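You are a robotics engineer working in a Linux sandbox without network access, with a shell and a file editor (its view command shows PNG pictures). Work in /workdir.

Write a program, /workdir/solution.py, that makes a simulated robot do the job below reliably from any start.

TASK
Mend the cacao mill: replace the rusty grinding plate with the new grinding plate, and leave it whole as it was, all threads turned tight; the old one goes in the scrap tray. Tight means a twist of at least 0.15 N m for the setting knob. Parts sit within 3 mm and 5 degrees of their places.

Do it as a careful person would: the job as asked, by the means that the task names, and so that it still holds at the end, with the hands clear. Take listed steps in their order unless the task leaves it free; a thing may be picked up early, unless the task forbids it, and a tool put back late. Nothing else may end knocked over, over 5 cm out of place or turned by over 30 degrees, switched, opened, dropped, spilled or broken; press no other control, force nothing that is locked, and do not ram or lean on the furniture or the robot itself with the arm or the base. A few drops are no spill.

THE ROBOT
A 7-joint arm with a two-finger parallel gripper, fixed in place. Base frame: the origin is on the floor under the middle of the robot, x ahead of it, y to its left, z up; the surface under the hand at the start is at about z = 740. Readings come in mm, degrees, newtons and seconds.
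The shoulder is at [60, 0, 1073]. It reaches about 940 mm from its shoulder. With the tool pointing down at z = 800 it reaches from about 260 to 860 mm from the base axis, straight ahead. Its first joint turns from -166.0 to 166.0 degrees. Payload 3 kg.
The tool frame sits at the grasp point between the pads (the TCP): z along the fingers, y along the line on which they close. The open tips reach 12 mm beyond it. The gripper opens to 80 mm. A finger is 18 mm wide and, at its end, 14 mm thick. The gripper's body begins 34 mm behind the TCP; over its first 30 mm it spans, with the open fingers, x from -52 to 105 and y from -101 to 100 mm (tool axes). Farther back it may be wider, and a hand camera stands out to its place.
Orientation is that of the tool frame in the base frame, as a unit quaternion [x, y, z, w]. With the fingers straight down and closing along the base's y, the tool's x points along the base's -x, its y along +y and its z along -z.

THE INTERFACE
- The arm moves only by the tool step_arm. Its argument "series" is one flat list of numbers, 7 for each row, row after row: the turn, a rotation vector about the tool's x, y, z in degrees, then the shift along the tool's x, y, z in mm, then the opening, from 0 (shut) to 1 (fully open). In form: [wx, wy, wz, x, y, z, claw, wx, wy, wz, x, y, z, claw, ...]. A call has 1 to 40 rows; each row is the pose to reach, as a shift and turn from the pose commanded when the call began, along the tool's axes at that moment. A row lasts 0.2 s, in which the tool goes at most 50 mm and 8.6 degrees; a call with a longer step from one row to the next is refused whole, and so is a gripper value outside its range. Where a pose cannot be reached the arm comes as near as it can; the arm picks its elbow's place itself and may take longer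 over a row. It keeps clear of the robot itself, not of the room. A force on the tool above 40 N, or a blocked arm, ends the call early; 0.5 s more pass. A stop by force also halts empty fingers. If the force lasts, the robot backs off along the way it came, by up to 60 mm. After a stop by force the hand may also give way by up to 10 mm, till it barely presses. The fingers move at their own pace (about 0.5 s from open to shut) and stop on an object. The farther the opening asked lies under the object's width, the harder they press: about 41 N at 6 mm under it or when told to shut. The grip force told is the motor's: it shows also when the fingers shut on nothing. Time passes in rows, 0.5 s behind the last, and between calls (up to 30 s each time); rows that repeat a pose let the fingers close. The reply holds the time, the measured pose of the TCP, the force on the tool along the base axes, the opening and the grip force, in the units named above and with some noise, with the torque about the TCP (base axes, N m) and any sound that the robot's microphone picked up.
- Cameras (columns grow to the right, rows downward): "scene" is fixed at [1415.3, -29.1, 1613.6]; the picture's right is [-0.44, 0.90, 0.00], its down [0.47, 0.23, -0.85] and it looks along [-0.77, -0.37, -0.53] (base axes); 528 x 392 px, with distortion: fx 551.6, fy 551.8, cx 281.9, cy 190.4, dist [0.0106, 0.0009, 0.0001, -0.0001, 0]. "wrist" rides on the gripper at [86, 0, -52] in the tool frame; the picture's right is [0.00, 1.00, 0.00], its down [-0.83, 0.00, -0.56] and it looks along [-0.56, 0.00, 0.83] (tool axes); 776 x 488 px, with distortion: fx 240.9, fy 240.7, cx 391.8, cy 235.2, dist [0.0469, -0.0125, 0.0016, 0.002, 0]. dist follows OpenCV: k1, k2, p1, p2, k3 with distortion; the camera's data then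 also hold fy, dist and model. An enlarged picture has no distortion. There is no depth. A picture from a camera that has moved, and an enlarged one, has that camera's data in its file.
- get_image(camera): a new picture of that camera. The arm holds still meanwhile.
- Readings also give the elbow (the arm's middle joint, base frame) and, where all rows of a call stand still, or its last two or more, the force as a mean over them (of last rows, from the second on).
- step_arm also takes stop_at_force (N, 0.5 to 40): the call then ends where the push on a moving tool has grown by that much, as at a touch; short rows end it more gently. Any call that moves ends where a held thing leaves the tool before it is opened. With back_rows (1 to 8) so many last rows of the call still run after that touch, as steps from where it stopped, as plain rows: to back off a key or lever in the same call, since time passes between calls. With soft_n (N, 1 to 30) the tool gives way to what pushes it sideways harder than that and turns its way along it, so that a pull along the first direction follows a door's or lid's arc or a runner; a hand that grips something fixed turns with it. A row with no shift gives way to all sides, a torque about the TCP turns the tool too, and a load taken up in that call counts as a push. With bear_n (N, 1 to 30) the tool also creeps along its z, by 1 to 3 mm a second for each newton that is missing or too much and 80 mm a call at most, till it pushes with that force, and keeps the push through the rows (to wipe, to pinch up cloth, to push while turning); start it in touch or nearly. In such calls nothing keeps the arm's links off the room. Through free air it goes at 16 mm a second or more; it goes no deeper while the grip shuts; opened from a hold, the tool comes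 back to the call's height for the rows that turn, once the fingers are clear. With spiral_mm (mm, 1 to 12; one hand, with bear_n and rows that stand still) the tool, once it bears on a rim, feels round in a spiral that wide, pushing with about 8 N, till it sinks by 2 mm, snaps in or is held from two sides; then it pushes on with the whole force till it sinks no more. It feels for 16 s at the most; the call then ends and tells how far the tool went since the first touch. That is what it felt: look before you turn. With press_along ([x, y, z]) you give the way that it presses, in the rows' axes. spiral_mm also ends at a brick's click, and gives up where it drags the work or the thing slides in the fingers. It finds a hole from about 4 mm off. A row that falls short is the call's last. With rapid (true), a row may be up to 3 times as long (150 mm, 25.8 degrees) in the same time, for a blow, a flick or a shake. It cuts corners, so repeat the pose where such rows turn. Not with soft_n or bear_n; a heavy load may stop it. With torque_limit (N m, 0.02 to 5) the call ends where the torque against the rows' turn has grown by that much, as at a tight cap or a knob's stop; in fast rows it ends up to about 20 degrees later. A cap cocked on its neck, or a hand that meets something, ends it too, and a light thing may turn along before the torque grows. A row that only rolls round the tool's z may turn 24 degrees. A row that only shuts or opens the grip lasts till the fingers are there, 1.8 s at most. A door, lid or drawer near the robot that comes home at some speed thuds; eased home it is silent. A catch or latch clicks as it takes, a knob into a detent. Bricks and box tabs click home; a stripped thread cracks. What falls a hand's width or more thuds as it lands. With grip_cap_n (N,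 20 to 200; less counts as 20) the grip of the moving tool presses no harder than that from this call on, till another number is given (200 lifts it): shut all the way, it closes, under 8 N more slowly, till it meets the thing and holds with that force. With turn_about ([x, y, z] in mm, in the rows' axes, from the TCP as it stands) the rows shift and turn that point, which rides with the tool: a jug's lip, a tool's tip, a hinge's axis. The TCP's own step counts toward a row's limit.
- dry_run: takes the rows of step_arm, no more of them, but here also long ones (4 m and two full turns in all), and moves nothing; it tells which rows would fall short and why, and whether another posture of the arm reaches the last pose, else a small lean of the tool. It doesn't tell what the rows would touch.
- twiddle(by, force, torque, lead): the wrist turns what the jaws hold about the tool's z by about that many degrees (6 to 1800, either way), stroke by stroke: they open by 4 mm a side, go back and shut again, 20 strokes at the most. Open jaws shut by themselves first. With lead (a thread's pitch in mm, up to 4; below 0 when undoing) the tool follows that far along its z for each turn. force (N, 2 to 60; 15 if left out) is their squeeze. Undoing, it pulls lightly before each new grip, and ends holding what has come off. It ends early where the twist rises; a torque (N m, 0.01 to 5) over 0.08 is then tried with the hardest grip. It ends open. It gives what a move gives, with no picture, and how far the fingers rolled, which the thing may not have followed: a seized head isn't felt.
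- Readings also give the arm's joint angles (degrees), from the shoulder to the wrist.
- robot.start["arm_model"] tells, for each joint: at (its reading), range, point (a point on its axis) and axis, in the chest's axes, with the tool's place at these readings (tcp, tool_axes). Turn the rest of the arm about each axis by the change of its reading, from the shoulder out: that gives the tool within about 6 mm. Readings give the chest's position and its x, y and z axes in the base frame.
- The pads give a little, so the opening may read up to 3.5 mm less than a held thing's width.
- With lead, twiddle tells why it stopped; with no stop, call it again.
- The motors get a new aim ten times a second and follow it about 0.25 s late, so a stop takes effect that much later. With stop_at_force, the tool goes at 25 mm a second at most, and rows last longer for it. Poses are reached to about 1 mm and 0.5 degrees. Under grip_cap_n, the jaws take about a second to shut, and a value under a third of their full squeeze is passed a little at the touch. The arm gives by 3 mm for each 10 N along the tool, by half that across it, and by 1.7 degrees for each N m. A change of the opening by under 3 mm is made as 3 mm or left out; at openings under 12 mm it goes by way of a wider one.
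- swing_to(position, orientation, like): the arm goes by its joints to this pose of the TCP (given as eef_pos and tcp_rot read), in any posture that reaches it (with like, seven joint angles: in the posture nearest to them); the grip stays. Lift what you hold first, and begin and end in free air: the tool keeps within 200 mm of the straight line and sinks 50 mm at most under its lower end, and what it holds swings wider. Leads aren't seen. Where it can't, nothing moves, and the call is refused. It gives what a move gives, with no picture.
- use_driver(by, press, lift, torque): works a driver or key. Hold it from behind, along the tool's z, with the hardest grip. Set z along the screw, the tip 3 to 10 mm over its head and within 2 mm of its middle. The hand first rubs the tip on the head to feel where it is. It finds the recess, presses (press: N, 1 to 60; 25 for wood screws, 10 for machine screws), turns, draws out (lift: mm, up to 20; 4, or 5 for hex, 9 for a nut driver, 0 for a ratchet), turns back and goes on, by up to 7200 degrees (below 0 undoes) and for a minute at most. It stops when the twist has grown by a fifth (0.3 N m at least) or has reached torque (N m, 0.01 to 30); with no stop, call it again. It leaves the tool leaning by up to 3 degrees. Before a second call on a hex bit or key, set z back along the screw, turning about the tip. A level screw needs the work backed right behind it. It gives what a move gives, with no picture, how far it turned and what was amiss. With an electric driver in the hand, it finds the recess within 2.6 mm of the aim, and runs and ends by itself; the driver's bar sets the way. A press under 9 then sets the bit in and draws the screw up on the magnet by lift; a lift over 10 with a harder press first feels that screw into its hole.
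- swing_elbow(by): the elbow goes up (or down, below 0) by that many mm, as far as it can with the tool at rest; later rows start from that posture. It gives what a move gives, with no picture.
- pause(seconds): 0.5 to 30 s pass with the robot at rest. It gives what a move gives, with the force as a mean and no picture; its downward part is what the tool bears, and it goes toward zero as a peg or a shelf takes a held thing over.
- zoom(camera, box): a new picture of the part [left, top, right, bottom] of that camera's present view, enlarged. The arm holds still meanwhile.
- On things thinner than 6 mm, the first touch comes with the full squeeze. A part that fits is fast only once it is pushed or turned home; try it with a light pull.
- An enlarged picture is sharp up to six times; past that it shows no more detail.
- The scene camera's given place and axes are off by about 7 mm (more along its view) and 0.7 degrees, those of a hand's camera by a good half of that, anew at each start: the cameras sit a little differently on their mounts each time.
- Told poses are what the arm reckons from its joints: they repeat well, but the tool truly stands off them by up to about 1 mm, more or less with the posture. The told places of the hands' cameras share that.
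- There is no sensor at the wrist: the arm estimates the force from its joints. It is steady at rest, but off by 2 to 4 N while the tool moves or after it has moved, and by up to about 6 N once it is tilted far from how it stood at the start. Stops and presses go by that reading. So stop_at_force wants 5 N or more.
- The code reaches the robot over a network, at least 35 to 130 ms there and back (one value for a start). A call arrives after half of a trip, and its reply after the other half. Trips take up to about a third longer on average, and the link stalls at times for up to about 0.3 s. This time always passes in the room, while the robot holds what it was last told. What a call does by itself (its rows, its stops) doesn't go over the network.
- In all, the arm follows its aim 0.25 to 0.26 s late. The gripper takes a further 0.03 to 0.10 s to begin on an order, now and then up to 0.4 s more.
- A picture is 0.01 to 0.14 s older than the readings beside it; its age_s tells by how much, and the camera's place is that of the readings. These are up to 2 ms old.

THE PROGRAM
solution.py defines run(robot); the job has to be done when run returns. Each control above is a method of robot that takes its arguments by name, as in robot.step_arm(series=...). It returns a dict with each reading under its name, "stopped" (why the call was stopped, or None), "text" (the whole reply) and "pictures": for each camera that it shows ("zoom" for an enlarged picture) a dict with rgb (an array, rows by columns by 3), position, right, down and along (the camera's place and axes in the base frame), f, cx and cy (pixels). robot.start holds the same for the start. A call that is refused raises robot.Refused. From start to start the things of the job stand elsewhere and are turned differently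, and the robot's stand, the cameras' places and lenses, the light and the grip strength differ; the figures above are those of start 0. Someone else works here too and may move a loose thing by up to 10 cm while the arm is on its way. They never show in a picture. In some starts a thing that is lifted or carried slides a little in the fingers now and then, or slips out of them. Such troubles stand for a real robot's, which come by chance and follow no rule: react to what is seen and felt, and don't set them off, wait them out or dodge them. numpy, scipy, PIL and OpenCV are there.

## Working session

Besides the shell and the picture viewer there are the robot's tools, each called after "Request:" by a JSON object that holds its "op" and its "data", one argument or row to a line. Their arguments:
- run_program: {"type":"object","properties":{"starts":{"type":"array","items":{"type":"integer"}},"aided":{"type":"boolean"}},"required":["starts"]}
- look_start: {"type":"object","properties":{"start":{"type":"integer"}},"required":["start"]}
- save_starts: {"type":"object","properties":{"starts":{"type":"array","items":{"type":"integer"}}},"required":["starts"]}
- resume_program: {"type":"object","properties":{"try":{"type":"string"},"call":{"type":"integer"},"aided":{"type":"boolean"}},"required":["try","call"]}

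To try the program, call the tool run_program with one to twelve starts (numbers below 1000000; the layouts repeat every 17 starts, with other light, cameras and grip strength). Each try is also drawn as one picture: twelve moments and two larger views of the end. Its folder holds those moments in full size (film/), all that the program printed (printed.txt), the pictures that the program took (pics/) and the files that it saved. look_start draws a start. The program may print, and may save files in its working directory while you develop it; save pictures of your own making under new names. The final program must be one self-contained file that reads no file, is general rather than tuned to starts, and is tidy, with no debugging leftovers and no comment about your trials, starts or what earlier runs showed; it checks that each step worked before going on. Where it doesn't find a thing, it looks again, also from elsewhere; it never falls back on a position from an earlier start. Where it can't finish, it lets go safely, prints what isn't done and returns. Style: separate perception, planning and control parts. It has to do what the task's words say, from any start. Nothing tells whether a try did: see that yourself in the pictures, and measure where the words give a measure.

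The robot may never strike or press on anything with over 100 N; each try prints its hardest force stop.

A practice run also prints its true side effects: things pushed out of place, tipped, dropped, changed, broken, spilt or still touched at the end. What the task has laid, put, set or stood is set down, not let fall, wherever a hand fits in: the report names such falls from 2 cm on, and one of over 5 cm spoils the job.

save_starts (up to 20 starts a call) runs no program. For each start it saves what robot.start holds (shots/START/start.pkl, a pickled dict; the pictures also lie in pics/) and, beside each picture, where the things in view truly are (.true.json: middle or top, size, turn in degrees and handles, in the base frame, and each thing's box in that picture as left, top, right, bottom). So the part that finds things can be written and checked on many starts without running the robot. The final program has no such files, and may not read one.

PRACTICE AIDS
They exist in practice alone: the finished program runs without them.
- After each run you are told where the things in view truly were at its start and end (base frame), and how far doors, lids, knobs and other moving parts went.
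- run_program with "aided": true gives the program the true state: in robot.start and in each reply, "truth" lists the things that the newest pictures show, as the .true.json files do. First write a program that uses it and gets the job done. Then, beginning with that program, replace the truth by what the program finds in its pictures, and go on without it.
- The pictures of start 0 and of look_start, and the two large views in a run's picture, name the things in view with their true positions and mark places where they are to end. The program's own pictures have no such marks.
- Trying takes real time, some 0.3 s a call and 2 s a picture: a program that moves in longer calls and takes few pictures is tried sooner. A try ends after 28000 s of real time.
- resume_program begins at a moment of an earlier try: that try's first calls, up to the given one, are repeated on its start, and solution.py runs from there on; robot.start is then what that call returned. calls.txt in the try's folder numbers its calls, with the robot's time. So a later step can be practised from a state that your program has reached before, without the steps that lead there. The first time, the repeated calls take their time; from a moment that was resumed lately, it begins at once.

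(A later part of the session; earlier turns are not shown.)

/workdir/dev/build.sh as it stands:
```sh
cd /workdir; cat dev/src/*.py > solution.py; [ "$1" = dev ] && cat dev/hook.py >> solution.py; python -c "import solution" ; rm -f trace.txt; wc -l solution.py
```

```bash
cd /workdir; cat dev/src/30_planning.py dev/src/40_control.py
```

```text
# =============================================================================================
# Planning
# =============================================================================================

class Kinematics:
    """The arm's joints, from the robot's own model, and balls that cover its links."""

    HAND_LENGTH = 260.0

    def __init__(self, start):
        model = start["arm_model"]
        origin, axes = np.array(start["chest position"]), np.array(start["chest axes"])
        self.at = np.array(model["at"], float)
        self.low, self.high = np.array(model["range"], float).T
        self.points = origin + np.array(model["point"]) @ axes
        self.axes = unit(np.array(model["axis"]) @ axes)
        self.tool = Pose(start["eef_pos"], Rotation.from_quat(start["tcp_rot"]).as_matrix())
        self.shoulder = self.points[0]
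        elbow, wrist, flange = self.points[3], self.points[5], self.points[6]
        hinge, forearm, pitch, spin = self.axes[3:]
        balls = [(3, elbow + side * hinge, 62) for side in (-40, 40)]
        balls += [(4, wrist - back * forearm, 58) for back in (200, 260, 320)]
        balls += [(4, wrist - back * forearm + side * pitch, 45)
                  for back in (0, 60, 120) for side in (-60, 0, 60)]
        balls += [(5, wrist, 55)] + [(5, flange - back * spin, 56) for back in (50, 100, 130)]
        self.ball_links = [link for link, _, _ in balls]
        self.ball_centres = np.array([centre for _, centre, _ in balls])
        self.ball_radii = np.array([radius for _, _, radius in balls], float)

    def motions(self, joints):
        """How each link has moved from the model's posture, for rows of joint angles."""
        R, p = np.tile(np.eye(3), (len(joints), 1, 1)), np.zeros((len(joints), 3))
        links = []
        for point, axis, change in zip(self.points, self.axes, np.radians(joints - self.at).T):
            step = Rotation.from_rotvec(change[:, None] * axis).as_matrix()
            p = p + np.einsum("nij,nj->ni", R, point - step @ point)
            R = R @ step
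            links.append((R, p))
        return links

    def balls(self, joints):
        links = self.motions(joints)
        return np.stack([links[k][0] @ centre + links[k][1]
                         for k, centre in zip(self.ball_links, self.ball_centres)], axis=1)

    def bearing(self, point):
        return azimuth(point - self.shoulder)

    def middle_yaw(self, point):
        """The tool's yaw at a point, with the last joint in the middle of its travel."""
        return self.bearing(point) - (self.low[6] + self.high[6]) / 2

    def wound_yaw(self, pose):
        """The tool's yaw, counted within the travel of the last joint."""
        middle = self.middle_yaw(pose.p)
        return middle + wrap(pose.hand_angles[0] - middle)

    def solve(self, poses):
        """Elbow-up joint angles for the poses, and whether each one is reached."""
        wrists = np.array([pose @ (0, 0, -self.HAND_LENGTH) for pose in poses])
        angles = np.array([pose.hand_angles for pose in poses])
        joints = np.tile([0.0, 25, 0, 100, 0, 55, 0], (len(poses), 1))
        joints[:, 0] = [self.bearing(pose.p) for pose in poses]
        joints[:, 6] = joints[:, 0] - [self.wound_yaw(pose) for pose in poses]
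        rest = np.array([0, 0, 0.3, 0, 0.08, 0, 0])
        for share in np.clip(np.linspace(-0.2, 2.0, 26), 0, 1):
            axes = turn("ZYX", angles * [1, -share, share]) @ turn("y", 180)
            goal = wrists + self.HAND_LENGTH * axes[:, :, 2]
            links = self.motions(joints)
            R, p = links[-1]
            tcp = R @ self.tool.p + p
            twist = Rotation.from_matrix(axes @ (R @ self.tool.R).transpose(0, 2, 1)).as_rotvec()
            error = np.hstack([(goal - tcp) / 300, twist])
            jacobian = np.zeros((len(poses), 6, 7))
            for k, (R, p) in enumerate(links):
                axis = R @ self.axes[k]
                jacobian[:, :3, k] = np.cross(axis, tcp - (R @ self.points[k] + p)) / 300
                jacobian[:, 3:, k] = axis
            across = jacobian.transpose(0, 2, 1)
            inverse = across @ np.linalg.inv(jacobian @ across + 1e-3 * np.eye(6))
            drift = -rest * np.radians(joints)
            error_left = error - np.einsum("nij,nj->ni", jacobian, drift)
            step = drift + np.einsum("nij,nj->ni", inverse, error_left)
            step /= np.maximum(1, np.abs(step).max(axis=1, keepdims=True) / 0.4)
            joints = np.clip(joints + np.degrees(step), self.low, self.high)
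        return joints, np.linalg.norm(error, axis=1) < 0.012

    def strain(self, joints):
        """A cost for postures near a joint's end, a stretched elbow or a straight wrist."""
        room = np.minimum(joints - self.low, self.high - joints).min(axis=1)
        cost = (np.maximum(0, 35 - room) / 15) ** 2
        cost += (np.maximum(0, 65 - joints[:, 3]) / 20) ** 2
        cost += (np.maximum(0, 28 - np.hypot(joints[:, 5], 0.25 * joints[:, 4])) / 10) ** 2
        cost += (joints[:, 2] / 50) ** 2 + (joints[:, 4] / 120) ** 2
        return np.where((room < 8) | (joints[:, 3] < 31), np.inf, cost)


def hand_balls(opening):
    """Balls (x, y, z, radius in the tool frame) that cover the gripper and its camera."""
    balls = [(0, y, z, r) for y in range(-84, 85, 21) for z, r in ((-54, 21), (-78, 25), (-102, 30))]
    balls += [(-43, y, z, 12) for y in (-14, 0, 14) for z in (-54, -74)]
    balls += [(92, 0, -66, 21), (58, 0, -83, 12)]
    for side in (-1, 1):
        balls += [(0, side * (opening / 2 + 5), 2, 12), (0, side * (opening / 2 + 14), -20, 14)]
    return np.array(balls, float)


def clearance(centres, radii, obstacles):
    """The least gap between balls (rows of them, one row for a pose) and the obstacles."""
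    gap = np.full(centres.shape[:-1], 1e3)
    for obstacle in obstacles:
        gap = np.minimum(gap, obstacle.distance(centres) - radii)
    return gap.min(axis=-1)


class Planner:
    """Chooses grips, viewpoints, parking places and routes that are in reach and clear."""

    HAND_GAP, ARM_GAP, ROUTE_GAP = 3.0, 20.0, 22.0

    def __init__(self, kinematics, bench):
        self.kinematics, self.bench = kinematics, bench

    def hand_gaps(self, poses, balls, obstacles):
        centres = np.array([pose @ balls[:, :3] for pose in poses])
        return clearance(centres, balls[:, 3], obstacles)

    def arm_gaps(self, joints):
        balls = self.kinematics.balls(joints)
        return clearance(balls, self.kinematics.ball_radii, self.bench.obstacles())

    def costs(self, options, opening=80.0, ignore=()):
        """The cost of each option, a list of tool poses that all have to be taken."""
        poses = [pose for option in options for pose in option]
        joints, reached = self.kinematics.solve(poses)
        hand = self.hand_gaps(poses, hand_balls(opening), self.bench.obstacles(ignore))
        arm = self.arm_gaps(joints)
        cost = self.kinematics.strain(joints)
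        cost += 20 / np.clip(hand, 1, 40) + (np.maximum(0, 45 - arm) / 12) ** 2
        cost[~reached | (hand < self.HAND_GAP) | (arm < self.ARM_GAP)] = np.inf
        ends = np.cumsum([len(option) for option in options])
        return np.array([part.max() for part in np.split(cost, ends[:-1])])

    @staticmethod
    def cheapest(costs, what):
        if not np.isfinite(costs).any():
            raise Trouble(f"no clear way to {what}")
        return int(np.argmin(costs))

    def effort(self, poses, others):
        """A small cost for turning the hand from each pose to its counterpart."""
        yaw = self.kinematics.wound_yaw
        return np.array([abs(yaw(a) - yaw(b)) / 180 for a, b in zip(poses, others)])

    def viewpoints(self, point, distance, count, now, used=(), leans=(-40, -20, 0, 15),
                   facing=None, loaded=False):
        """Tool poses that show `point` clear of the fingers and their load, each from another side."""
        sights = [(-14, 30), (-14, -30)] if loaded else [(-18, 0)] + [(-4, 0)] * (distance < 400)
        poses = []
        for yaw, lean, angles in itertools.product(range(0, 360, 15), leans, sights):
            R = Pose.hand((0, 0, 0), yaw, lean).R
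            poses.append(Pose(point - R @ (CAMERA_AT + distance * turn("yx", angles) @ UP), R))
        costs = self.costs([[pose] for pose in poses]) + 0.3 * self.effort(poses, [now] * len(poses))
        costs[self.hand_gaps(poses, hand_balls(80), self.bench.obstacles()) < 30 + 70 * loaded] = np.inf
        if facing is not None:
            costs += [abs(wrap(pose.hand_angles[0] - facing)) / 30 for pose in poses]
        chosen = []
        for _ in range(count):
            repeats = [sum(3 * math.exp(-(pose.angle_to(other) / 70) ** 2) for other in (*used, *chosen))
                       for pose in poses]
            chosen.append(poses[self.cheapest(costs + repeats, "look")])
        return sorted(chosen, key=self.kinematics.wound_yaw)

    def handling(self, part, places, hands, opening=None):
        """The cost of each hand pose that takes up, or lets go of, the part at its place."""
        bench = self.bench
        ignore = bench.mill if bench.on_spindle(places[0]) else [RUNNER] * (part is HOPPER)
        options = [[hand, hand.raised(bench.headroom(part, place))] for place, hand in zip(places, hands)]
        return self.costs(options, opening or part.opening, ignore=[part, *ignore])

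    def grip(self, part, now, seats=()):
        """The best grip on an upright part, which also suits one of the seats; or None."""
        at = self.bench.where[part]
        if at.tilt > 8:
            return None
        hands = [Pose.hand(at @ (0, 0, part.grip_height + (part is RUNNER) * 0.1 * abs(lean)), at.yaw + yaw, lean)
                 for yaw in part.grip_yaws for lean in part.leans]
        costs = self.handling(part, [at] * len(hands), hands) + 0.3 * self.effort(hands, [now] * len(hands))
        costs += [abs(hand.hand_angles[1] - part.leans[0]) / 15 for hand in hands]
        if part is CRANK:
            costs[1] += 1
        later = []
        for seat in seats:
            fitting = [seat @ at.inverse() @ hand for hand in hands]
            later.append(self.handling(part, [seat] * len(hands), fitting) + self.effort(hands, fitting))
        costs += np.min(later, axis=0) if later else 0
        limit = np.inf if self.bench.on_spindle(at) or part is not NEW_PLATE else 12
        return hands[int(costs.argmin())] if costs.min() < limit else None

    def any_grip(self, part, at):
        """A grip that serves to lay a tilted or awkwardly placed part down afresh."""
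        middle = (0, 0, part.grip_height - 2 * (part in PLATES))
        angles = list(itertools.product(part.grip_yaws, range(-40, 31, 10)))
        hands = [at @ Pose.hand(middle, yaw, lean) for yaw, lean in angles]
        costs = self.handling(part, [at] * len(hands), hands, part.opening - 6)
        costs += [(lean / 25) ** 2 + abs(hand.hand_angles[2]) / 3 for hand, (_, lean) in zip(hands, angles)]
        return hands[self.cheapest(costs, f"take the {part.name}")]

    def parking(self, part, now, hold, taken=()):
        """A free place on the board for the held part, out of the way of the work."""
        bench, at = self.bench, now @ hold
        centres = grid(bench.where[STAND].p, 440, 20)
        obstacles = bench.obstacles() + [Drum(55, 0, 20, pose=pose) for pose in (*taken, bench.where[TRAY])]
        busy = [TRAY, NEW_PLATE] + [STAND] * (part in (RUNNER, *PLATES))
        crowding = sum((np.maximum(0, (200 if part is RUNNER else 150)
                                   - np.linalg.norm(centres - bench.where[thing].p, axis=1)) / 40) ** 2
                       for thing in busy if thing in bench.where)
        reach = np.linalg.norm((centres - self.kinematics.shoulder)[:, :2], axis=1)
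        feet, radii = np.array(part.footprint) * (1, 1, 0), np.array(part.footprint)[:, 2]
        options = []
        for spin in (0, 45, -45, 90, -90) if part in (CRANK, *PLATES) or at.tilt > 8 else (0,):
            points = centres[:, None] + feet @ turn("z", -at.yaw - spin)
            edge = (bench.margins(points).min(axis=-1) - radii).min(axis=1)
            gap = clearance(points + 5 * UP, radii, obstacles)
            costs = crowding + np.linalg.norm((centres - at.p)[:, :2], axis=1) / 150 + abs(spin) / 180
            costs += (np.maximum(0, 70 - gap) / 25) ** 2 + (np.maximum(0, 50 - edge) / 20) ** 2
            free = (edge > 15) & (gap > 20) & (reach > 330) & (reach < 830)
            options += [(cost, Pose.level(centre, at.yaw + spin)) for cost, centre in zip(costs[free], centres[free])]
        options = sorted(options, key=lambda option: option[0])[:400]
        if not options:
            raise Trouble(f"no free place for the {part.name}")
        costs, places = zip(*options)
        costs = costs + self.handling(part, places, [place @ hold.inverse() for place in places])
        return places[self.cheapest(costs, f"set the {part.name} down")]

    def tray_place(self, part, now, hold, opening):
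        tray = self.bench.where[TRAY]
        places = [Pose.level(tray @ (x, y, TRAY_FLOOR), yaw) for yaw in range(0, 360, 10)
                  for x in (-16, 0, 16) for y in (-16, 0, 16)]
        hands = [place @ hold.inverse() for place in places]
        costs = self.handling(part, places, hands, opening) + self.effort(hands, [now] * len(hands))
        costs += [apart(place.p, tray.p) / 20 for place in places]
        return places[int(costs.argmin())] if np.isfinite(costs).any() else None

    def seat(self, part, now, hold):
        """The seat that the held part can best be brought to, or None."""
        seats = self.bench.seats(part)
        hands = [seat @ hold.inverse() for seat in seats]
        costs = self.handling(part, seats, hands) + self.effort(hands, [now] * len(hands))
        return seats[int(costs.argmin())] if np.isfinite(costs).any() else None

    def route(self, start, start_yaw, goal, balls):
        """Tool poses along the shortest clear way: up, across (round a corner if need be), down."""
        first = np.r_[start.p, start_yaw, start.hand_angles[1:]]
        last = np.r_[goal.p, self.kinematics.wound_yaw(goal), goal.hand_angles[1:]]
        obstacles = self.bench.obstacles() + [self.bench.table]
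        end_gaps = np.minimum(self.hand_gaps([start, goal], balls, obstacles) - 2, 10)
        least_bend = min(50, self.kinematics.solve([start, goal])[0][:, 3].min() - 3)

        @functools.cache
        def clear(a, b):
            steps = np.linspace(a, b, 2 + int(self.rows(np.subtract(b, a)) * 2))
            poses = [Pose.hand(step[:3], *step[3:]) for step in steps]
            wanted = self.ROUTE_GAP
            for end, gap in zip((first, last), end_gaps):
                away = np.hypot(*(steps - end)[:, :2].T) + np.abs(steps - end)[:, 3:].sum(axis=1)
                wanted = np.minimum(wanted, gap + 0.15 * away)
            if (self.hand_gaps(poses, balls, obstacles) < wanted).any():
                return False
            joints, reached = self.kinematics.solve(poses[::-2])
            smooth = np.abs(np.diff(joints, axis=0)).max(initial=0) < 30
            return (smooth and reached.all() and joints[:, 3].min() > least_bend
                    and self.arm_gaps(joints).min() > self.ARM_GAP)

        up = np.r_[UP, 0, 0, 0]
        middle = (first + last) / 2
        outward = np.r_[heading(self.kinematics.bearing(middle[:3])), 0, 0, 0]
        corners = [[]] + [[middle * [1, 1, 1, 1, lean, 1] + rise * up + out * outward]
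                          for rise in (0, 60, 120, 200, 300) for out in (0, -70, -150, 70)
                          for lean in (1, 0)]
        lifts = (0, 20, 45, 80, 120, 170, 230)
        ways = [np.array([first, first + rise * up, *corner, last + fall * up, last])
                for corner in corners for rise in lifts for fall in lifts]
        ways.sort(key=lambda way: sum(map(self.rows, np.diff(way, axis=0))) + 4 * len(way))
        for way in ways:
            legs = [(tuple(a), tuple(b)) for a, b in zip(way, way[1:]) if (a != b).any()]
            if all(clear(a, b) for a, b in legs):
                return [pose for a, b in legs for pose in self.leg(np.array(a), np.array(b))]
        raise Trouble("no clear route")

    @staticmethod
    def rows(change):
        """How many rows a change of (x, y, z, yaw, lean, roll) takes at travelling speed."""
        return max(np.linalg.norm(change[:3]) / 28, np.abs(change[3:]).sum() / 7.5)

    def leg(self, first, last):
        """Poses from one (x, y, z, yaw, lean, roll) to another, easing in and out."""
        count = math.ceil(self.rows(last - first)) + 2
        steps = np.minimum(np.minimum(np.arange(count) + 0.5, np.arange(count)[::-1] + 0.5), 2)
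        shares = np.cumsum(steps) / steps.sum()
        return [Pose.hand(at[:3], *at[3:]) for at in first + shares[:, None] * (last - first)]


# =============================================================================================
# Control
# =============================================================================================

class Arm:
    """Moves the tool and works the fingers, and keeps the newest readings."""

    FULL_OPENING = 80.0
    TOUCH = 5.0

    def __init__(self, robot):
        self.robot = robot
        self.claw = 1.0
        self.held = self.hold = None    # the part in the fingers, and its pose in the tool frame
        self.read(robot.start)
        self.aim = self.pose

    def read(self, reply):
        self.pose = Pose(reply["eef_pos"], Rotation.from_quat(reply["tcp_rot"]).as_matrix())
        self.joints = np.array(reply["joint angles"], float)
        self.force = np.array(reply.get("mean force") or reply["ft_force"], float)
        self.opening = reply["opening"]
        self.stopped = reply["stopped"]
        if self.held and self.opening < self.held.width - 8:
            part, self.held, self.aim = self.held, None, self.pose
            raise Slipped(part, self.pose @ self.hold)

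    def follow(self, poses, **options):
        """Runs through the poses, one for a row.  Tells whether the last one was reached."""
        poses = list(poses)
        while poses:
            back, series, count = self.aim.inverse(), [], 0
            for pose in poses[:40]:
                row = back @ pose
                twist = Rotation.from_matrix(row.R).as_rotvec(degrees=True)
                if np.linalg.norm(twist) > 120:
                    break
                series += [*twist, *row.p, self.claw]
                count += 1
            self.read(self.robot.step_arm(series=[float(v) for v in series], **options))
            self.aim, poses = poses[count - 1], poses[count:]
            if self.stopped or np.linalg.norm(self.aim.p - self.pose.p) > 8:
                self.aim = self.pose
                return False
            if np.linalg.norm(self.force) < 7 and not options:
                self.aim = self.between(self.aim, self.pose, 0.3)
        return True

    @staticmethod
    def between(a, b, share):
        twist = Rotation.from_matrix(a.R.T @ b.R).as_rotvec()
        return Pose(a.p + share * (b.p - a.p), a.R @ Rotation.from_rotvec(share * twist).as_matrix())

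    def line(self, goal, step=12.0, **options):
        """A straight move, `step` mm for a row."""
        count = max(1, math.ceil(np.linalg.norm(goal.p - self.aim.p) / step),
                    math.ceil(self.aim.angle_to(goal) / 5))
        poses = [self.between(self.aim, goal, (k + 1) / count) for k in range(count)]
        return self.follow(poses + [goal], **options)

    def settle(self, goal, within=0.45):
        """Trims the aim till the measured pose is at the goal."""
        self.line(goal)
        for _ in range(4):
            if np.linalg.norm(goal.p - self.pose.p) < within and goal.angle_to(self.pose) < 0.3:
                break
            self.line(goal)

    def feel(self, goal, step=2.0, force=TOUCH):
        """Moves toward the goal till something is in the way.  Tells whether it got there."""
        for _ in range(8):
            before = self.pose.p
            if self.line(goal, step, stop_at_force=force):
                return True
            if np.linalg.norm(self.pose.p - before) < 1.0:
                break
        return False

    def spiral(self, width, force=8.0):
        """Presses straight down and feels round for a hole."""
        along = [float(v) for v in self.aim.R.T @ -UP]
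        self.follow([self.aim] * 10, bear_n=force, spiral_mm=width, press_along=along)
        self.aim = self.pose

    def roll(self, by):
        """Turns the upright hand about its own axis, anticlockwise as seen from above."""
        count = math.ceil(abs(by) / 20) + 1
        poses = [self.aim.nudged((0, 0, 0, 0, 0, -by * (k + 1) / count)) for k in range(count)]
        self.follow(poses + poses[-1:])

    def jaws(self, opening):
        """Opens the fingers that wide, which lets go of what they held."""
        self.held = None
        self.claw = float(np.clip(opening / self.FULL_OPENING, 0, 1))
        self.follow([self.aim] * 4)

    def shut(self):
        self.claw = 0.0
        self.follow([self.aim] * 4)

    def twiddle(self, **options):
        """Turns what is between the fingers, stroke by stroke.  Tells why it ended early."""
        reply = self.robot.twiddle(**options)
        self.read(reply)
        self.aim = self.pose
        self.claw = 0.0 if reply["finger_force"] > 5 else self.opening / self.FULL_OPENING
        return self.stopped or ""
```

```bash
cd /workdir; cat dev/src/50_task.py
```

```text
# =============================================================================================
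# The job
# =============================================================================================

class Job:
    """Takes the mill apart and puts it together again, checking each step."""

    TRIES = 8
    KNOB_TORQUE = 0.3
    TRAY_OPENING = 66.0
    DRAG = 1.0      # how far the tightening knob takes the crank round with it

    def __init__(self, robot):
        self.robot, self.bench, self.arm = robot, Bench(), Arm(robot)
        self.kinematics = Kinematics(robot.start)
        self.planner = Planner(self.kinematics, self.bench)
        self.eyes = Eyes(robot, self.arm, self.bench)
        self.lost = None
        self.swings = itertools.cycle((None, 0, 45, -90, 135, -180))
        self.steps = [
            ("find the mill, the tray and the new plate", self.survey),
            ("unscrew the setting knob", lambda: self.take_off(KNOB)),
            ("take off the crank", lambda: self.take_off(CRANK)),
            ("take off the runner and hopper", lambda: self.take_off(RUNNER)),
            ("put the rusty plate in the scrap tray", self.scrap),
            ("fit the new plate", lambda: self.put_on(NEW_PLATE)),
            ("fit the runner and hopper", self.fit_runner),
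            ("fit the crank", lambda: self.put_on(CRANK)),
            ("screw the setting knob tight", self.screw_on),
            ("see that the rusty plate is still in the tray", self.review),
        ]

    def mend(self):
        while self.steps:
            self.persist(self.steps[0][1])
            print("Done:", self.steps.pop(0)[0])

    def persist(self, step):
        """Takes a step up again, from what is then seen, after a slip or another setback."""
        for _ in range(self.TRIES):
            try:
                if self.lost:
                    self.find(self.lost)
                    self.lost = None
                return step()
            except Trouble as trouble:
                print("Setback:", trouble)
                if isinstance(trouble, Slipped):
                    self.lost = trouble.part
                    below = Pose.level(trouble.pose.p, trouble.pose.yaw)
                    self.bench.note(self.lost, self.bench.rests(self.lost, below)[0])
                self.back_off()
        raise Trouble("too many setbacks")

    def give_up(self):
        """Sets down what is held and takes the hand clear."""
        for action in (self.park, self.let_go):
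            with contextlib.suppress(Trouble, self.robot.Refused):
                if self.arm.held:
                    action()
        with contextlib.suppress(Trouble, self.robot.Refused):
            self.back_off()

    # --- The steps ---

    def survey(self):
        bench, eyes = self.bench, self.eyes
        eyes.mount = Pose()
        self.sight_mill()
        self.close_in()
        views = self.calibrate()
        self.overlook()
        views.append(eyes.wide())
        self.note_mill(views[-1], bench.where[STAND])
        bench.board = board_edges(views, bench.where[STAND])
        self.find(CRANK)
        bench.crank_turn = bench.where[CRANK].yaw - bench.where[STAND].yaw
        bench.note(RUNNER, bench.seats(RUNNER)[0])
        bench.crank_turn += self.DRAG
        self.find(TRAY)
        self.find(NEW_PLATE)

    def take_off(self, part):
        self.fetch(part)
        self.park()

    def scrap(self):
        arm, bench = self.arm, self.bench
        if self.is_scrapped():
            return
        self.fetch(OLD_PLATE)
        for _ in range(4):
            tray = bench.where[TRAY]
            place = self.planner.tray_place(OLD_PLATE, arm.pose, arm.hold, self.TRAY_OPENING)
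            if place is None:
                self.park()
                raise Trouble("the tray is out of reach with this grip")
            self.carry(place)
            self.keep_track(TRAY, slack=12)
            if apart(tray.p, bench.where[TRAY].p) < 8 and tray.angle_to(bench.where[TRAY]) < 8:
                self.set_down(place.shifted(bench.where[TRAY].p - tray.p), self.TRAY_OPENING)
                break
        if not self.is_scrapped():
            raise Trouble("the rusty plate does not lie in the tray")

    def is_scrapped(self):
        at = self.bench.where.get(OLD_PLATE)
        return at is not None and self.bench.in_tray(at) and at.tilt < 8

    def put_on(self, part):
        bench = self.bench
        if part not in bench.where or not bench.is_seated(part):
            self.fetch(part, bench.seats(part))
            self.release(self.insert(part))
        if not bench.is_seated(part):
            raise Trouble(f"the {part.name} does not sit in its place")

    def fit_runner(self):
        """Puts the runner on, and sees to it that the hopper sits straight on it."""
        arm, bench = self.arm, self.bench
        for attempt in range(8):
            if arm.held or bench.where[RUNNER].tilt > 8:
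                self.put_on(RUNNER)
            hopper, runner = self.sight_hopper(), bench.where[RUNNER]
            leeway = 2.5 if attempt or bench.on_spindle(runner) else 1.5
            if hopper.tilt < 4 and apart(hopper.p, runner.p) < leeway:
                if bench.is_seated(RUNNER):
                    return
                self.put_on(RUNNER)
            elif bench.on_spindle(runner):
                self.take_off(RUNNER)
            else:
                self.straighten(hopper)
        raise Trouble("the hopper sits askew")

    def screw_on(self):
        arm, bench = self.arm, self.bench
        self.fetch(KNOB, bench.seats(KNOB))
        at = self.insert(KNOB)
        arm.jaws(KNOB.opening)
        bench.note(KNOB, at)
        tight = self.turn_knob(1, torque=self.KNOB_TORQUE)
        self.release(bench.where[KNOB])
        if not (tight and bench.is_seated(KNOB)):
            raise Trouble("the setting knob did not screw home")

    def review(self):
        if not self.arm.held:
            self.overlook()
            self.keep_track(TRAY, slack=12)
            self.keep_track(OLD_PLATE)
        self.scrap()
        self.overlook()

    # --- Looking ---

    def sight_mill(self):
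        """Finds the mill roughly: with the fixed camera, or else with the hand looking about."""
        centres = grid(self.bench.level * UP, 1000, 12)
        for swing in itertools.islice(self.swings, 6):
            if swing:
                ahead = np.clip(self.kinematics.bearing(self.arm.pose.p) + swing, -140, 140)
                self.travel(Pose.hand(520 * heading(ahead) + (self.bench.level + 430) * UP, ahead, -20))
            view = self.eyes.scene() if swing is None else self.eyes.wide()
            mill = spot_mill(view, centres)
            if mill:
                return self.note_mill(view, mill)
        raise Trouble("the mill is not in sight")

    def close_in(self):
        """Looks at the mill from side after side, till it and the leaflet are made out."""
        bench, eyes = self.bench, self.eyes
        used, seen = [], False
        while len(used) < 5 and not (seen and LEAFLET in bench.where):
            used.append(self.overlook(used))
            view = eyes.wide()
            mill = spot_mill(view, grid(bench.where[STAND].p, 200, 6), least=0.25)
            if mill:
                self.note_mill(view, mill)
                eyes.cast = view.cast
                seen = eyes.confirm(STAND, slack=12)
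        if not seen:
            raise Trouble("the mill is not where it seemed to be")

    def note_mill(self, view, mill):
        """Notes the mill with all its parts, and the leaflet beside it, as one picture shows them."""
        bench = self.bench
        view.cast = colour_cast(view, mill)
        bench.note(STAND, mill)
        crank, _ = best(spot(view, CRANK.marks, grid(mill.p + CRANK.seat * UP, 10, 5), range(0, 360, 5)))
        bench.crank_turn = crank.yaw - mill.yaw if crank else 0.0
        bench.where.pop(RUNNER, None)
        for part in (OLD_PLATE, RUNNER, CRANK, KNOB):
            bench.note(part, bench.seats(part)[0])
        leaflet = spot_leaflet(view, mill, bench.where.get(LEAFLET))
        if leaflet:
            bench.note(LEAFLET, leaflet)

    def overlook(self, used=()):
        """Goes to where the whole board is in sight, and gives that pose."""
        leaflet = self.bench.where.get(LEAFLET)
        pose, = self.planner.viewpoints(self.bench.where[STAND].p, 430, 1, self.arm.pose, used,
                                        leans=(-20, -10, 0), facing=leaflet and leaflet.yaw - 90)
        self.travel(pose)
        return pose

    def calibrate(self):
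        """Finds how the hand's camera truly sits.  Gives the wide views taken on the way."""
        bench, eyes = self.bench, self.eyes
        close, wide = [], []
        for pose in self.planner.viewpoints(bench.where[STAND].p, 270, 4, self.arm.pose):
            self.travel(pose)
            wide.append(eyes.wide())
            close.append(eyes.close(STAND, bench.where[STAND], 10))
        mount, stand, support = calibrate(close, bench.where[STAND], bench.obstacles(ignore=(STAND,)))
        if support < 0.5:
            raise Trouble("the views of the mill's stand don't agree")
        eyes.mount, bench.level = mount, stand.p[2]
        bench.note(STAND, stand)
        for view in wide:
            view.camera = view.camera @ mount
        return wide

    def keep_track(self, thing, **options):
        if not self.eyes.confirm(thing, **options):
            self.find(thing)

    def sight_hopper(self):
        """The hopper's pose, from a close look at it and the runner."""
        arm, bench, used = self.arm, self.bench, []
        for attempt in range(3):
            if attempt or apart(arm.pose.p, bench.where[RUNNER].p) > 30:
                rim = bench.where[RUNNER] @ (0, 0, HOPPER.grip_height)
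                used += self.planner.viewpoints(rim, 170, 1, arm.pose, used)
                self.travel(used[-1])
            self.keep_track(RUNNER)
            hopper = self.eyes.hopper(bench.where[RUNNER])
            if hopper:
                return hopper
        raise Trouble("the hopper is not on the runner")

    def find(self, thing):
        """Looks for a thing where it was last, then all over the board: from here and elsewhere."""
        bench = self.bench
        everywhere = (bench.where[STAND].p, 560)
        looks = [(*everywhere, None)]
        if thing in bench.where:
            near = (np.r_[bench.where[thing].p[:2], bench.level], 170)
            looks = [(*near, None), (*near, 260), (*near, 260)]
        used, loaded = [self.arm.pose], self.arm.held is not None
        for centre, radius, distance in looks + [(*everywhere, 430)] * 4:
            if distance:
                used += self.planner.viewpoints(centre, distance + 50 * loaded, 1, self.arm.pose, used,
                                                loaded=loaded)
                self.travel(used[-1])
            if self.eyes.search(thing, centre, radius):
                return
        raise Trouble(f"the {thing.name} is not to be found")

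    # --- Moving about ---

    @property
    def hand_yaw(self):
        """The hand's yaw, counted along the last joint's travel."""
        about = self.kinematics.bearing(self.arm.pose.p) - self.arm.joints[6]
        return about + wrap(self.arm.aim.hand_angles[0] - about)

    def travel(self, goal):
        arm = self.arm
        balls = hand_balls(max(arm.opening, arm.claw * arm.FULL_OPENING))
        if arm.held:
            load = np.array(arm.held.balls, float)
            balls = np.vstack([balls, np.c_[arm.hold @ load[:, :3], load[:, 3]]])
        if not arm.follow(self.planner.route(arm.aim, self.hand_yaw, goal, balls) + [goal]):
            raise Trouble(f"the arm did not get through ({arm.stopped or 'it fell short'})")

    def carry(self, place):
        """Brings the held part over a place."""
        self.travel((place @ self.arm.hold.inverse()).raised(self.bench.headroom(self.arm.held, place)))

    def back_off(self):
        """Takes the hand straight up, clear of the spindle and of what lies on the board."""
        arm, bench = self.arm, self.bench
        if not arm.held:
            arm.jaws(max(arm.opening, 66))
        lowest = (arm.pose @ arm.hold).p[2] if arm.held else arm.pose.p[2] - 15
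        near_mill = STAND in bench.where and apart(arm.pose.p, bench.where[STAND].p) < 70
        rise = bench.level + (SPINDLE_TOP + 25 if near_mill else 60) - lowest
        with contextlib.suppress(Slipped):
            arm.line(arm.aim.raised(max(rise, 0)), 8)

    # --- Handling the parts ---

    def fetch(self, part, seats=()):
        """Gets a part into the fingers; with `seats`, in a grip that lets it go onto one."""
        for _ in range(8):
            if self.arm.held:
                return
            at_mill = seats or self.bench.on_spindle(self.bench.where[part])
            grip = self.planner.grip(part, self.arm.pose, seats) if at_mill else None
            if self.approach(part, grip or self.planner.any_grip(part, self.bench.where[part])):
                self.lift(part)
                if seats and not grip:
                    self.park()
        raise Trouble(f"the {part.name} could not be taken")

    def approach(self, part, grip):
        """Brings the open fingers round a part.  Tells whether it was where it was thought to be."""
        arm, bench = self.arm, self.bench
        above = grip.raised(bench.headroom(part, bench.where[part]))
        arm.claw = part.opening / arm.FULL_OPENING
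        self.travel(above)
        for first_look in (True, False):
            before = bench.where[part]
            seen = self.eyes.confirm(part, any_turn=first_look)
            now = bench.where[part]
            if not seen or np.linalg.norm(now.p - before.p) > 5 or now.angle_to(before) > 8:
                arm.line(above)
                if not seen and bench.on_spindle(before):
                    self.keep_track(STAND)
                if not seen:
                    self.find(part)
                return False
            yaw, lean, _ = grip.hand_angles
            middle = (0, 0, part.grip_height)
            grip = Pose.hand(grip.p + now @ middle - before @ middle, yaw + wrap(now.yaw - before.yaw), lean)
            if first_look:
                arm.line(grip.raised(25))
                if not arm.feel(grip, 3) and arm.pose.p[2] > grip.p[2] + 3:
                    raise Trouble(f"something keeps the fingers from the {part.name}")
            arm.settle(grip)
        return True

    def lift(self, part):
        """Shuts the fingers on a part, unscrews it if need be, and raises it clear."""
        arm, bench = self.arm, self.bench
        at = bench.where[part]
        hold = arm.aim.inverse() @ at
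        if part is KNOB and bench.on_spindle(at):
            if not self.turn_knob(-1):
                raise Trouble("the setting knob does not come off")
            at = arm.pose @ hold
        arm.shut()
        if abs(arm.opening - part.width) > 4.5:
            self.lost = part
            raise Trouble(f"the fingers did not get hold of the {part.name}")
        arm.held, arm.hold = part, hold
        del bench.where[part]
        arm.line(arm.aim.raised(bench.headroom(part, at)), 7)
        self.check_hold()

    def check_hold(self):
        """Looks how the part sits in the fingers.  Tells whether that could be seen."""
        hold = self.eyes.held_part()
        self.arm.hold = hold or self.arm.hold
        return hold is not None

    def turn_knob(self, way, **options):
        """Screws the knob on (1) or off (-1), a turn at a time, centring on it before each."""
        arm, bench = self.arm, self.bench
        yaw = self.kinematics.middle_yaw(bench.where[KNOB].p) + 85 * way
        for _ in range(14):
            arm.jaws(KNOB.opening)
            arm.line(Pose.hand(bench.where[KNOB] @ (0, 0, KNOB.grip_height), self.hand_yaw))
            arm.roll(yaw - self.hand_yaw)
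            if not self.eyes.confirm(KNOB):
                self.lost = KNOB
                raise Trouble("the setting knob is out of sight")
            arm.settle(Pose.hand(bench.where[KNOB] @ (0, 0, KNOB.grip_height), yaw))
            before = arm.pose.p[2]
            why = arm.twiddle(by=360 * way, lead=THREAD_PITCH * way, force=30, **options)
            bench.note(KNOB, bench.where[KNOB].raised(arm.pose.p[2] - before))
            if ("torque asked" if way > 0 else "come off") in why:
                return True
        return False

    def straighten(self, hopper):
        """Lifts the hopper off the collar of the parked runner and lowers it onto it squarely."""
        arm, runner = self.arm, self.bench.where[RUNNER]
        grip = self.planner.any_grip(HOPPER, hopper)
        arm.claw = 1.0
        self.travel(grip.raised(Bench.HOVER))
        if not arm.feel(grip, 3):
            raise Trouble("something keeps the fingers from the hopper")
        arm.jaws(HOPPER.width - 4)
        arm.line(arm.aim.raised(10), 3)
        hopper = self.eyes.hopper(runner.raised(10)) or hopper.raised(10)
        home = Pose.level(runner.p, hopper.yaw) @ hopper.inverse() @ arm.pose
        arm.settle(home.raised(10))
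        arm.feel(home.raised(-3))
        arm.jaws(arm.FULL_OPENING)
        arm.line(arm.aim.raised(Bench.HOVER))

    def park(self):
        """Stands the held part on a free spot of the board."""
        arm, taken = self.arm, []
        for _ in range(4):
            taken.append(self.planner.parking(arm.held, arm.pose, arm.hold, taken))
            self.carry(taken[-1])
            if self.eyes.is_bare(arm.held, taken[-1]):
                return self.set_down(taken[-1])
        raise Trouble(f"no free place for the {arm.held.name}")

    def set_down(self, place, opening=None):
        """Lowers the held part till it touches, and lets go."""
        arm = self.arm
        seen = self.check_hold()
        hand = place @ arm.hold.inverse()
        arm.line(hand.raised(10 if seen else 35))
        if arm.feel(hand.raised(-16)) or arm.pose.p[2] - hand.p[2] > (6 if seen else 30):
            raise Trouble(f"the {arm.held.name} did not touch down where it should")
        self.release(place, opening)

    def let_go(self):
        """Lowers the held part onto whatever is under it."""
        self.arm.feel(self.arm.aim.raised(self.bench.level - 20 - self.arm.pose.p[2]), 4)
        self.arm.jaws(self.arm.held.opening)

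    def release(self, place, opening=None):
        """Lets go of the part that stands at `place`, rises, and looks at it."""
        arm, bench = self.arm, self.bench
        part = arm.held or KNOB
        arm.jaws(opening or part.opening - 4)
        bench.note(part, place)
        arm.line(arm.aim.raised(bench.headroom(part, place)))
        self.lost = part
        self.keep_track(part, any_turn=True)
        self.lost = None

    def insert(self, part):
        """Threads the held part onto the spindle, down to its seat.  Gives its pose there."""
        arm, bench = self.arm, self.bench
        stop, leeway = (KNOB_THREAD, 4.5) if part is KNOB else (0, 2)
        for twist in (0, 0, 4, -4):
            seat = self.aim_at_spindle(part).nudged((0, 0, stop, 0, 0, twist))
            hand = seat @ arm.hold.inverse()
            arm.settle(hand.raised(bench.level + SPINDLE_TOP + 3 - seat.p[2]))
            arm.feel(hand.raised(-5), 2.5)
            for _ in range(3):
                if arm.pose.p[2] - hand.p[2] > leeway:
                    arm.spiral(3)
            if arm.pose.p[2] - hand.p[2] <= leeway:
                return seat
            self.back_off()
        self.park()
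        raise Trouble(f"the {part.name} does not go onto its seat")

    def aim_at_spindle(self, part):
        """Brings the held part over the spindle and looks at both.  Gives the seat to go for."""
        arm, bench = self.arm, self.bench
        seat, stand = self.planner.seat(part, arm.pose, arm.hold), bench.where[STAND]
        for attempt in range(4):
            if seat is None:
                break
            self.carry(seat)
            if attempt == 0:
                self.keep_track(STAND)
            if apart(stand.p, bench.where[STAND].p) < 1.0 and stand.angle_to(bench.where[STAND]) < 1.0:
                bench.note(STAND, stand)
            if not self.check_hold():
                break
            seat = self.planner.seat(part, arm.pose, arm.hold)
            hand = seat and seat @ arm.hold.inverse()
            if hand and apart(hand.p, arm.pose.p) < 8 and hand.angle_to(arm.pose) < 6:
                return seat
        self.park()
        raise Trouble(f"the {part.name} needs a new grip")


def run(robot):
    job = Job(robot)
    try:
        job.mend()
    except (Trouble, robot.Refused) as trouble:
        print("Stopped:", trouble)
        job.give_up()
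        print("Not done:", "; ".join(name for name, _ in job.steps))
```

```bash
cd /workdir; cat dev/hook.py dev/inject.py dev/tfall.py; ls dev
```

```text
# ---- development hook: logs only ----
import pickle, time, traceback, sys
np.set_printoptions(suppress=True, precision=1, linewidth=200)
TN = {KNOB: 'setting knob', CRANK: 'mill crank', RUNNER: 'mill runner', OLD_PLATE: 'rusty grinding plate', NEW_PLATE: 'grinding plate', TRAY: 'scrap tray', STAND: 'cacao mill stand'}
TN[HOPPER] = 'copper hopper'
TC = {HOPPER: (0, 0, 36), KNOB: (0, 0, 12), CRANK: (39.5, 0, 23), RUNNER: (0, 0, 37.5), OLD_PLATE: (0, 0, 8), NEW_PLATE: (0, 0, 8), TRAY: (0, 0, 10), STAND: (0, 0, 78)}
_T = {}; _t = [0]; _LOG = []; _sup = [0]; _job = []; _F = open('trace.txt', 'w')
def _p(*a): print('%6.1f' % _t[0], *a, file=_F, flush=True)
def _err(th, P):
    t = _T.get(TN.get(th))
    if P is None: return 'NONE' + (' true %s yaw %s tilt %s' % (t['centre'], t['yaw'], t['tilt']) if t else '')
    if not t: return '%s yaw %.0f tilt %.0f' % (P.p, P.yaw, P.tilt)
    return 'err %s yaw %.1f tilt %.0f/%.0f' % (P @ TC[th] - t['centre'], wrap(P.yaw - t['yaw'], th.symmetry or 1e-9), P.tilt, t['tilt'])
def _wrap(cls, name, after=None, before=None):
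    f = getattr(cls, name)
    def g(s, *a, **k):
        if before: before(s, *a, **k)
        r = f(s, *a, **k)
        if after: after(s, r, *a, **k)
        return r
    setattr(cls, name, g)
def _read(s, rep):
    _t[0] = rep['t']
    for t in rep.get('truth', []): _T[t['name']] = t
    extra = [l for l in rep.get('text', '').split('\n') if any(w in l for w in ('sound', 'heard', 'leant', 'blocked', 'thud', 'crack'))]
    if (rep['stopped'] and 'as much as was asked' not in rep['stopped'] and 'it sank' not in rep['stopped'] and 'come off' not in rep['stopped'] and 'torque asked' not in rep['stopped']) or extra: _p('   !!', rep['stopped'], extra, rep['eef_pos'], rep['ft_force'], rep['joint angles'])
_wrap(Arm, 'read', before=_read)
def _view(s, r, picture, **k):
    pic = dict(picture); pic['rgb'] = cv2.imencode('.png', pic['rgb'][:, :, ::-1])[1]
    _LOG.append(dict(tag='t%.0f' % _t[0], pic=pic, truth=dict(_T), p=s.arm.pose.p, R=s.arm.pose.R, opening=s.arm.opening, mount=(s.mount.p, s.mount.R), cast=s.cast,
                     where={t.name: (P.p, P.R) for t, P in s.bench.where.items()}, held=s.arm.held and (s.arm.held.name, s.arm.hold.p, s.arm.hold.R), board=s.bench.board, level=s.bench.level))
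_wrap(Eyes, 'view', _view)
_wrap(Fit, '__init__', lambda s, r, *a, **k: _sup.append(s.support))
def _s(): m = max(_sup); _sup[:] = [0]; return 'sup %.2f #%d' % (m, len(_LOG) - 1)
_wrap(Eyes, 'measure', lambda s, r, th, *a, **k: _p('  measure', th.name, _err(th, r), _s()), lambda *a, **k: _s())
_wrap(Eyes, 'held_part', lambda s, r: _p('  held', s.arm.held.name, _err(s.arm.held, r and s.arm.pose @ r), r and ('slid', r @ (0, 0, 15) - s.arm.hold @ (0, 0, 15), round(r.angle_to(s.arm.hold), 1)), _s()), lambda *a, **k: _s())
_wrap(Eyes, 'is_bare', lambda s, r, *a: r or _p('  NOT BARE', _s()))
_wrap(Arm, 'twiddle', lambda s, r, **k: _p('  twiddle', k['by'], r, s.pose.p, s.force, s.joints.round()))
_wrap(Arm, 'spiral', lambda s, r, *a: _p('  spiral', s.pose.p, s.stopped))
_wrap(Arm, 'shut', lambda s, r: _p('  shut', s.opening, s.force))
_wrap(Arm, 'feel', lambda s, r, g, *a: _p('  feel', r, s.pose.p - g.p, s.force))
_wrap(Job, 'travel', lambda s, r, g: _p('  at', s.arm.pose.p, s.arm.pose.hand_angles.round(), 'q', s.arm.joints.round(), 'gap %d' % s.planner.arm_gaps(s.arm.joints[None])[0]))
_wrap(Job, 'calibrate', lambda s, r: _p('calibrated', s.eyes.mount.p, Rotation.from_matrix(s.eyes.mount.R).as_rotvec(degrees=True), _err(STAND, s.bench.where[STAND]), s.bench.level, _sup[-1]))
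_wrap(Job, 'note_mill', lambda s, r, v, m: _p('mill', m.p, round(m.yaw), 'crank', round(s.bench.crank_turn), 'leaflet', LEAFLET in s.bench.where and (s.bench.where[LEAFLET].p, round(s.bench.where[LEAFLET].yaw)), np.array(v.cast) * 100))
for _n in ('find', 'fetch', 'insert', 'park', 'back_off'): _wrap(Job, _n, before=lambda s, *a, _n=_n, **k: _p(_n.upper(), getattr(a[0], 'name', '') if a else ''))
_wrap(Trouble, '__init__', lambda s, r, *a: _p('TROUBLE', a))
INJECT = {}
_BY = {t.name: t for t in (*TN, LEAFLET)}
_follow = Arm.follow
def _dropping(s, poses, **o):
    """lets the held part fall on the way, as a test of the recovery"""
    drops = INJECT.get('drops', []); caller = sys._getframe(1).f_code.co_name; poses = list(poses)
    if drops and s.held and s.held.name == drops[0][0] and caller == 'travel':
        name, skip, radius = drops[0]; axis = _job[0].bench.where[STAND].p
        d = [apart((P @ s.hold).p, axis) for P in poses]
        hit = [k for k in range(len(d)) if (d[k] >= radius if d[0] < d[-1] else d[k] <= radius)]
        if skip: drops[0] = (name, skip - 1, radius)
        elif hit:
            drops.pop(0); part, hold = s.held, s.hold; k = hit[0]
            if k: _follow(s, poses[:k])
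            goal = poses[k]
            if k and abs(d[k] - d[k - 1]) > 1: goal = s.between(poses[k - 1], poses[k], (radius - d[k - 1]) / (d[k] - d[k - 1]))
            _follow(s, [goal] * 2); s.held = None; s.claw = min(1, part.opening / 80); _follow(s, [goal] * 5)
            _p('DROPPED', name, (s.pose @ hold).p - axis); s.claw = 0; _follow(s, [s.aim] * 3)
            raise Slipped(part, s.pose @ hold)
    return _follow(s, poses, **o)
Arm.follow = _dropping
_init = Job.__init__
def _restore(s, robot):
    now = robot.start; e = INJECT.get('entry')
    if e: robot.start = dict(INJECT['start']); robot.start['pictures'] = {'wrist': dict(INJECT['start']['pictures']['wrist'], rgb=np.zeros((488, 776, 3), np.uint8))}
    _init(s, robot); _job.append(s)
    if e:
        if 'eef_pos' not in now: now = robot.pause(seconds=0.5)
        s.arm.read(now); s.arm.aim = s.arm.pose; s.arm.claw = 0 if e['held'] else s.arm.opening / 80
        b = s.bench; b.where = {_BY[n]: Pose(*P) for n, P in e['where'].items()}; b.board, b.level, b.crank_turn = e['board'], e['level'], INJECT['crank_turn']
        s.eyes.mount, s.eyes.cast = Pose(*e['mount']), e['cast']
        if e['held']: s.arm.held, s.arm.hold = _BY[e['held'][0]], Pose(*e['held'][1:])
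        s.lost = _BY.get(INJECT.get('lost')); s.steps = s.steps[INJECT['steps'][0]:INJECT['steps'][1]]
Job.__init__ = _restore
_run = run
def run(robot):
    class R:
        Refused = robot.Refused; start = robot.start
        def __getattr__(s, n):
            def f(**k):
                r = getattr(robot, n)(**k)
                for t in r.get('truth', []): _T[t['name']] = t
                return r
            return f
    try: _run(R())
    except Exception: traceback.print_exc(file=sys.stdout)
    _p('END', time.process_time()); pickle.dump(_LOG, open('log.pkl', 'wb'))
def _collect(s):
    """drops the held part at a random spot beside the spindle and takes pictures of it"""
    import os
    r = np.random.default_rng(int.from_bytes(os.urandom(4), 'little')); arm = s.arm; part = arm.held
    rad = r.uniform(*INJECT['collect']); arm.line(arm.aim.shifted(rad * heading(r.uniform(0, 360))), 20); arm.jaws(part.opening); s.robot.pause(seconds=2)
    arm.line(arm.aim.raised(60), 20); s.eyes.wide(); s.eyes.scene(); used = []
    for k in range(3):
        c = np.array(_T[TN[part]]['centre'], float); c[2] = min(c[2], 790)
        used += s.planner.viewpoints(np.r_[c[:2], 752], 260, 1, arm.pose, used); s.travel(used[-1]); s.eyes.wide()
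        c = np.array(_T[TN[part]]['centre'], float); s.eyes.close(part, Pose(np.r_[c[:2], 752]), 25, True)
    print('radius', round(rad), [(n, (np.array(_T[n]['centre']) - s.bench.where[STAND].p).round(), _T[n]['tilt']) for n in [TN[part]] + [TN[HOPPER]] * (part is RUNNER)])
_mend = Job.mend
Job.mend = lambda s: _collect(s) if 'collect' in INJECT else _mend(s)
"""dev build with a logged state and test drops:  inject.py "dict(run=..., entry=..., steps=(a,b), lost=..., drops=[(name, skip, radius)])" """
import sys,os,pickle,glob,base64,numpy as np
os.system('sh /workdir/dev/build.sh dev'); c=eval(sys.argv[1])
if 'run' in c:
    d=glob.glob(f"/workdir/runs/{c['run']}*")[0]; L=pickle.load(open(d+'/log.pkl','rb')); e=L[c['entry']]
    st=pickle.load(open(f"/workdir/shots/{d.split('start')[-1]}/start.pkl",'rb')); w=dict(st['pictures']['wrist']); w.pop('rgb'); st['pictures']={'wrist':w}; st.pop('truth',0)
    f=next(x for x in L if x['board'] is not None and x['held'] is None and 'new plate' in x['where'])['where']
    yaw=lambda R:np.degrees(np.arctan2(R[1,0],R[0,0]))
    c.update(entry={k:v for k,v in e.items() if k not in('pic','truth')},start=st,crank_turn=yaw(f['crank'][1])-yaw(f["mill's stand"][1])+0.7)
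open('/workdir/solution.py','a').write("import base64\nINJECT.update(pickle.loads(base64.b64decode(%r)))\n"%base64.b64encode(pickle.dumps(c)))
from tr import *
import time
from multiprocessing import Pool
BY[LEAFLET.name]=LEAFLET
CASES={'032':TOPPLED,'033':TOPPLED,'034':TOPPLED,'035':KNOB,'036':KNOB,'037':KNOB,'038':KNOB,'039':CRANK,'040':CRANK,'041':CRANK,'042':CRANK,'043':OLD_PLATE,'045':OLD_PLATE}
TN[TOPPLED]='copper hopper'; TC[TOPPLED]=TC[HOPPER]
def one(a):
    r,k=a; th=CASES[r]; L=rlog(r); e=L[k]; w=L[k-1]; t=e['truth'][TN[th]]; c=np.array(t['centre'],float); b=ebench(e); others=b.obstacles()
    v=eview(w); yaws=range(0,360,10) if th is CRANK else (0,)
    gs=[g for g,_ in spot(v,th.marks,grid(np.r_[b.where[STAND].p[:2],b.level],260,5),yaws,count=12) if not v.hides(g.p[None]+15*UP,others)[0]]
    ds=[round(apart(g@th.bounds.mean(axis=0),c)) for g in gs[:5]]
    v=eview(e); t0=time.time(); rng=np.random.default_rng(k)
    p,s=rummage(v,th,b.tumbles(th,c+[*rng.uniform(-14,14,2),0]),others,35)
    return f"{r} #{k} {th.name[:7]} spots {ds} err {(p@TC[th]-c).round()} tilt {p.tilt:.0f}/{t['tilt']} sup {s:.2f} hue {v.hue(p@th.marks[0][1])} {time.time()-t0:.0f}s", draw(v,th,v.camera.inverse()@p,others)
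if __name__=='__main__':
    with Pool(2) as P: res=P.map(one,[(r,k) for r in (sys.argv[1:] or CASES) for k in (2,4,6)],1)
    print('\n'.join(r[0] for r in res)); sheet([r[1] for r in res],[r[0][:7] for r in res],'/tmp/a.png',3 if len(res)<13 else 6,500 if len(res)<13 else 300)
LT.pkl
base.py
brief.py
build.sh
build_aided.sh
bundle.py
cal.pkl
cal2.pkl
hook.py
inject.py
logs.py
mkleaf.py
mock.py
mockall.sh
mont.py
moves.py
ov.py
pv.py
shp.py
src
src_before_tumble
stub.py
t213.py
tfall.py
tleaf.py
tprof.py
tr.py
zs.py
```

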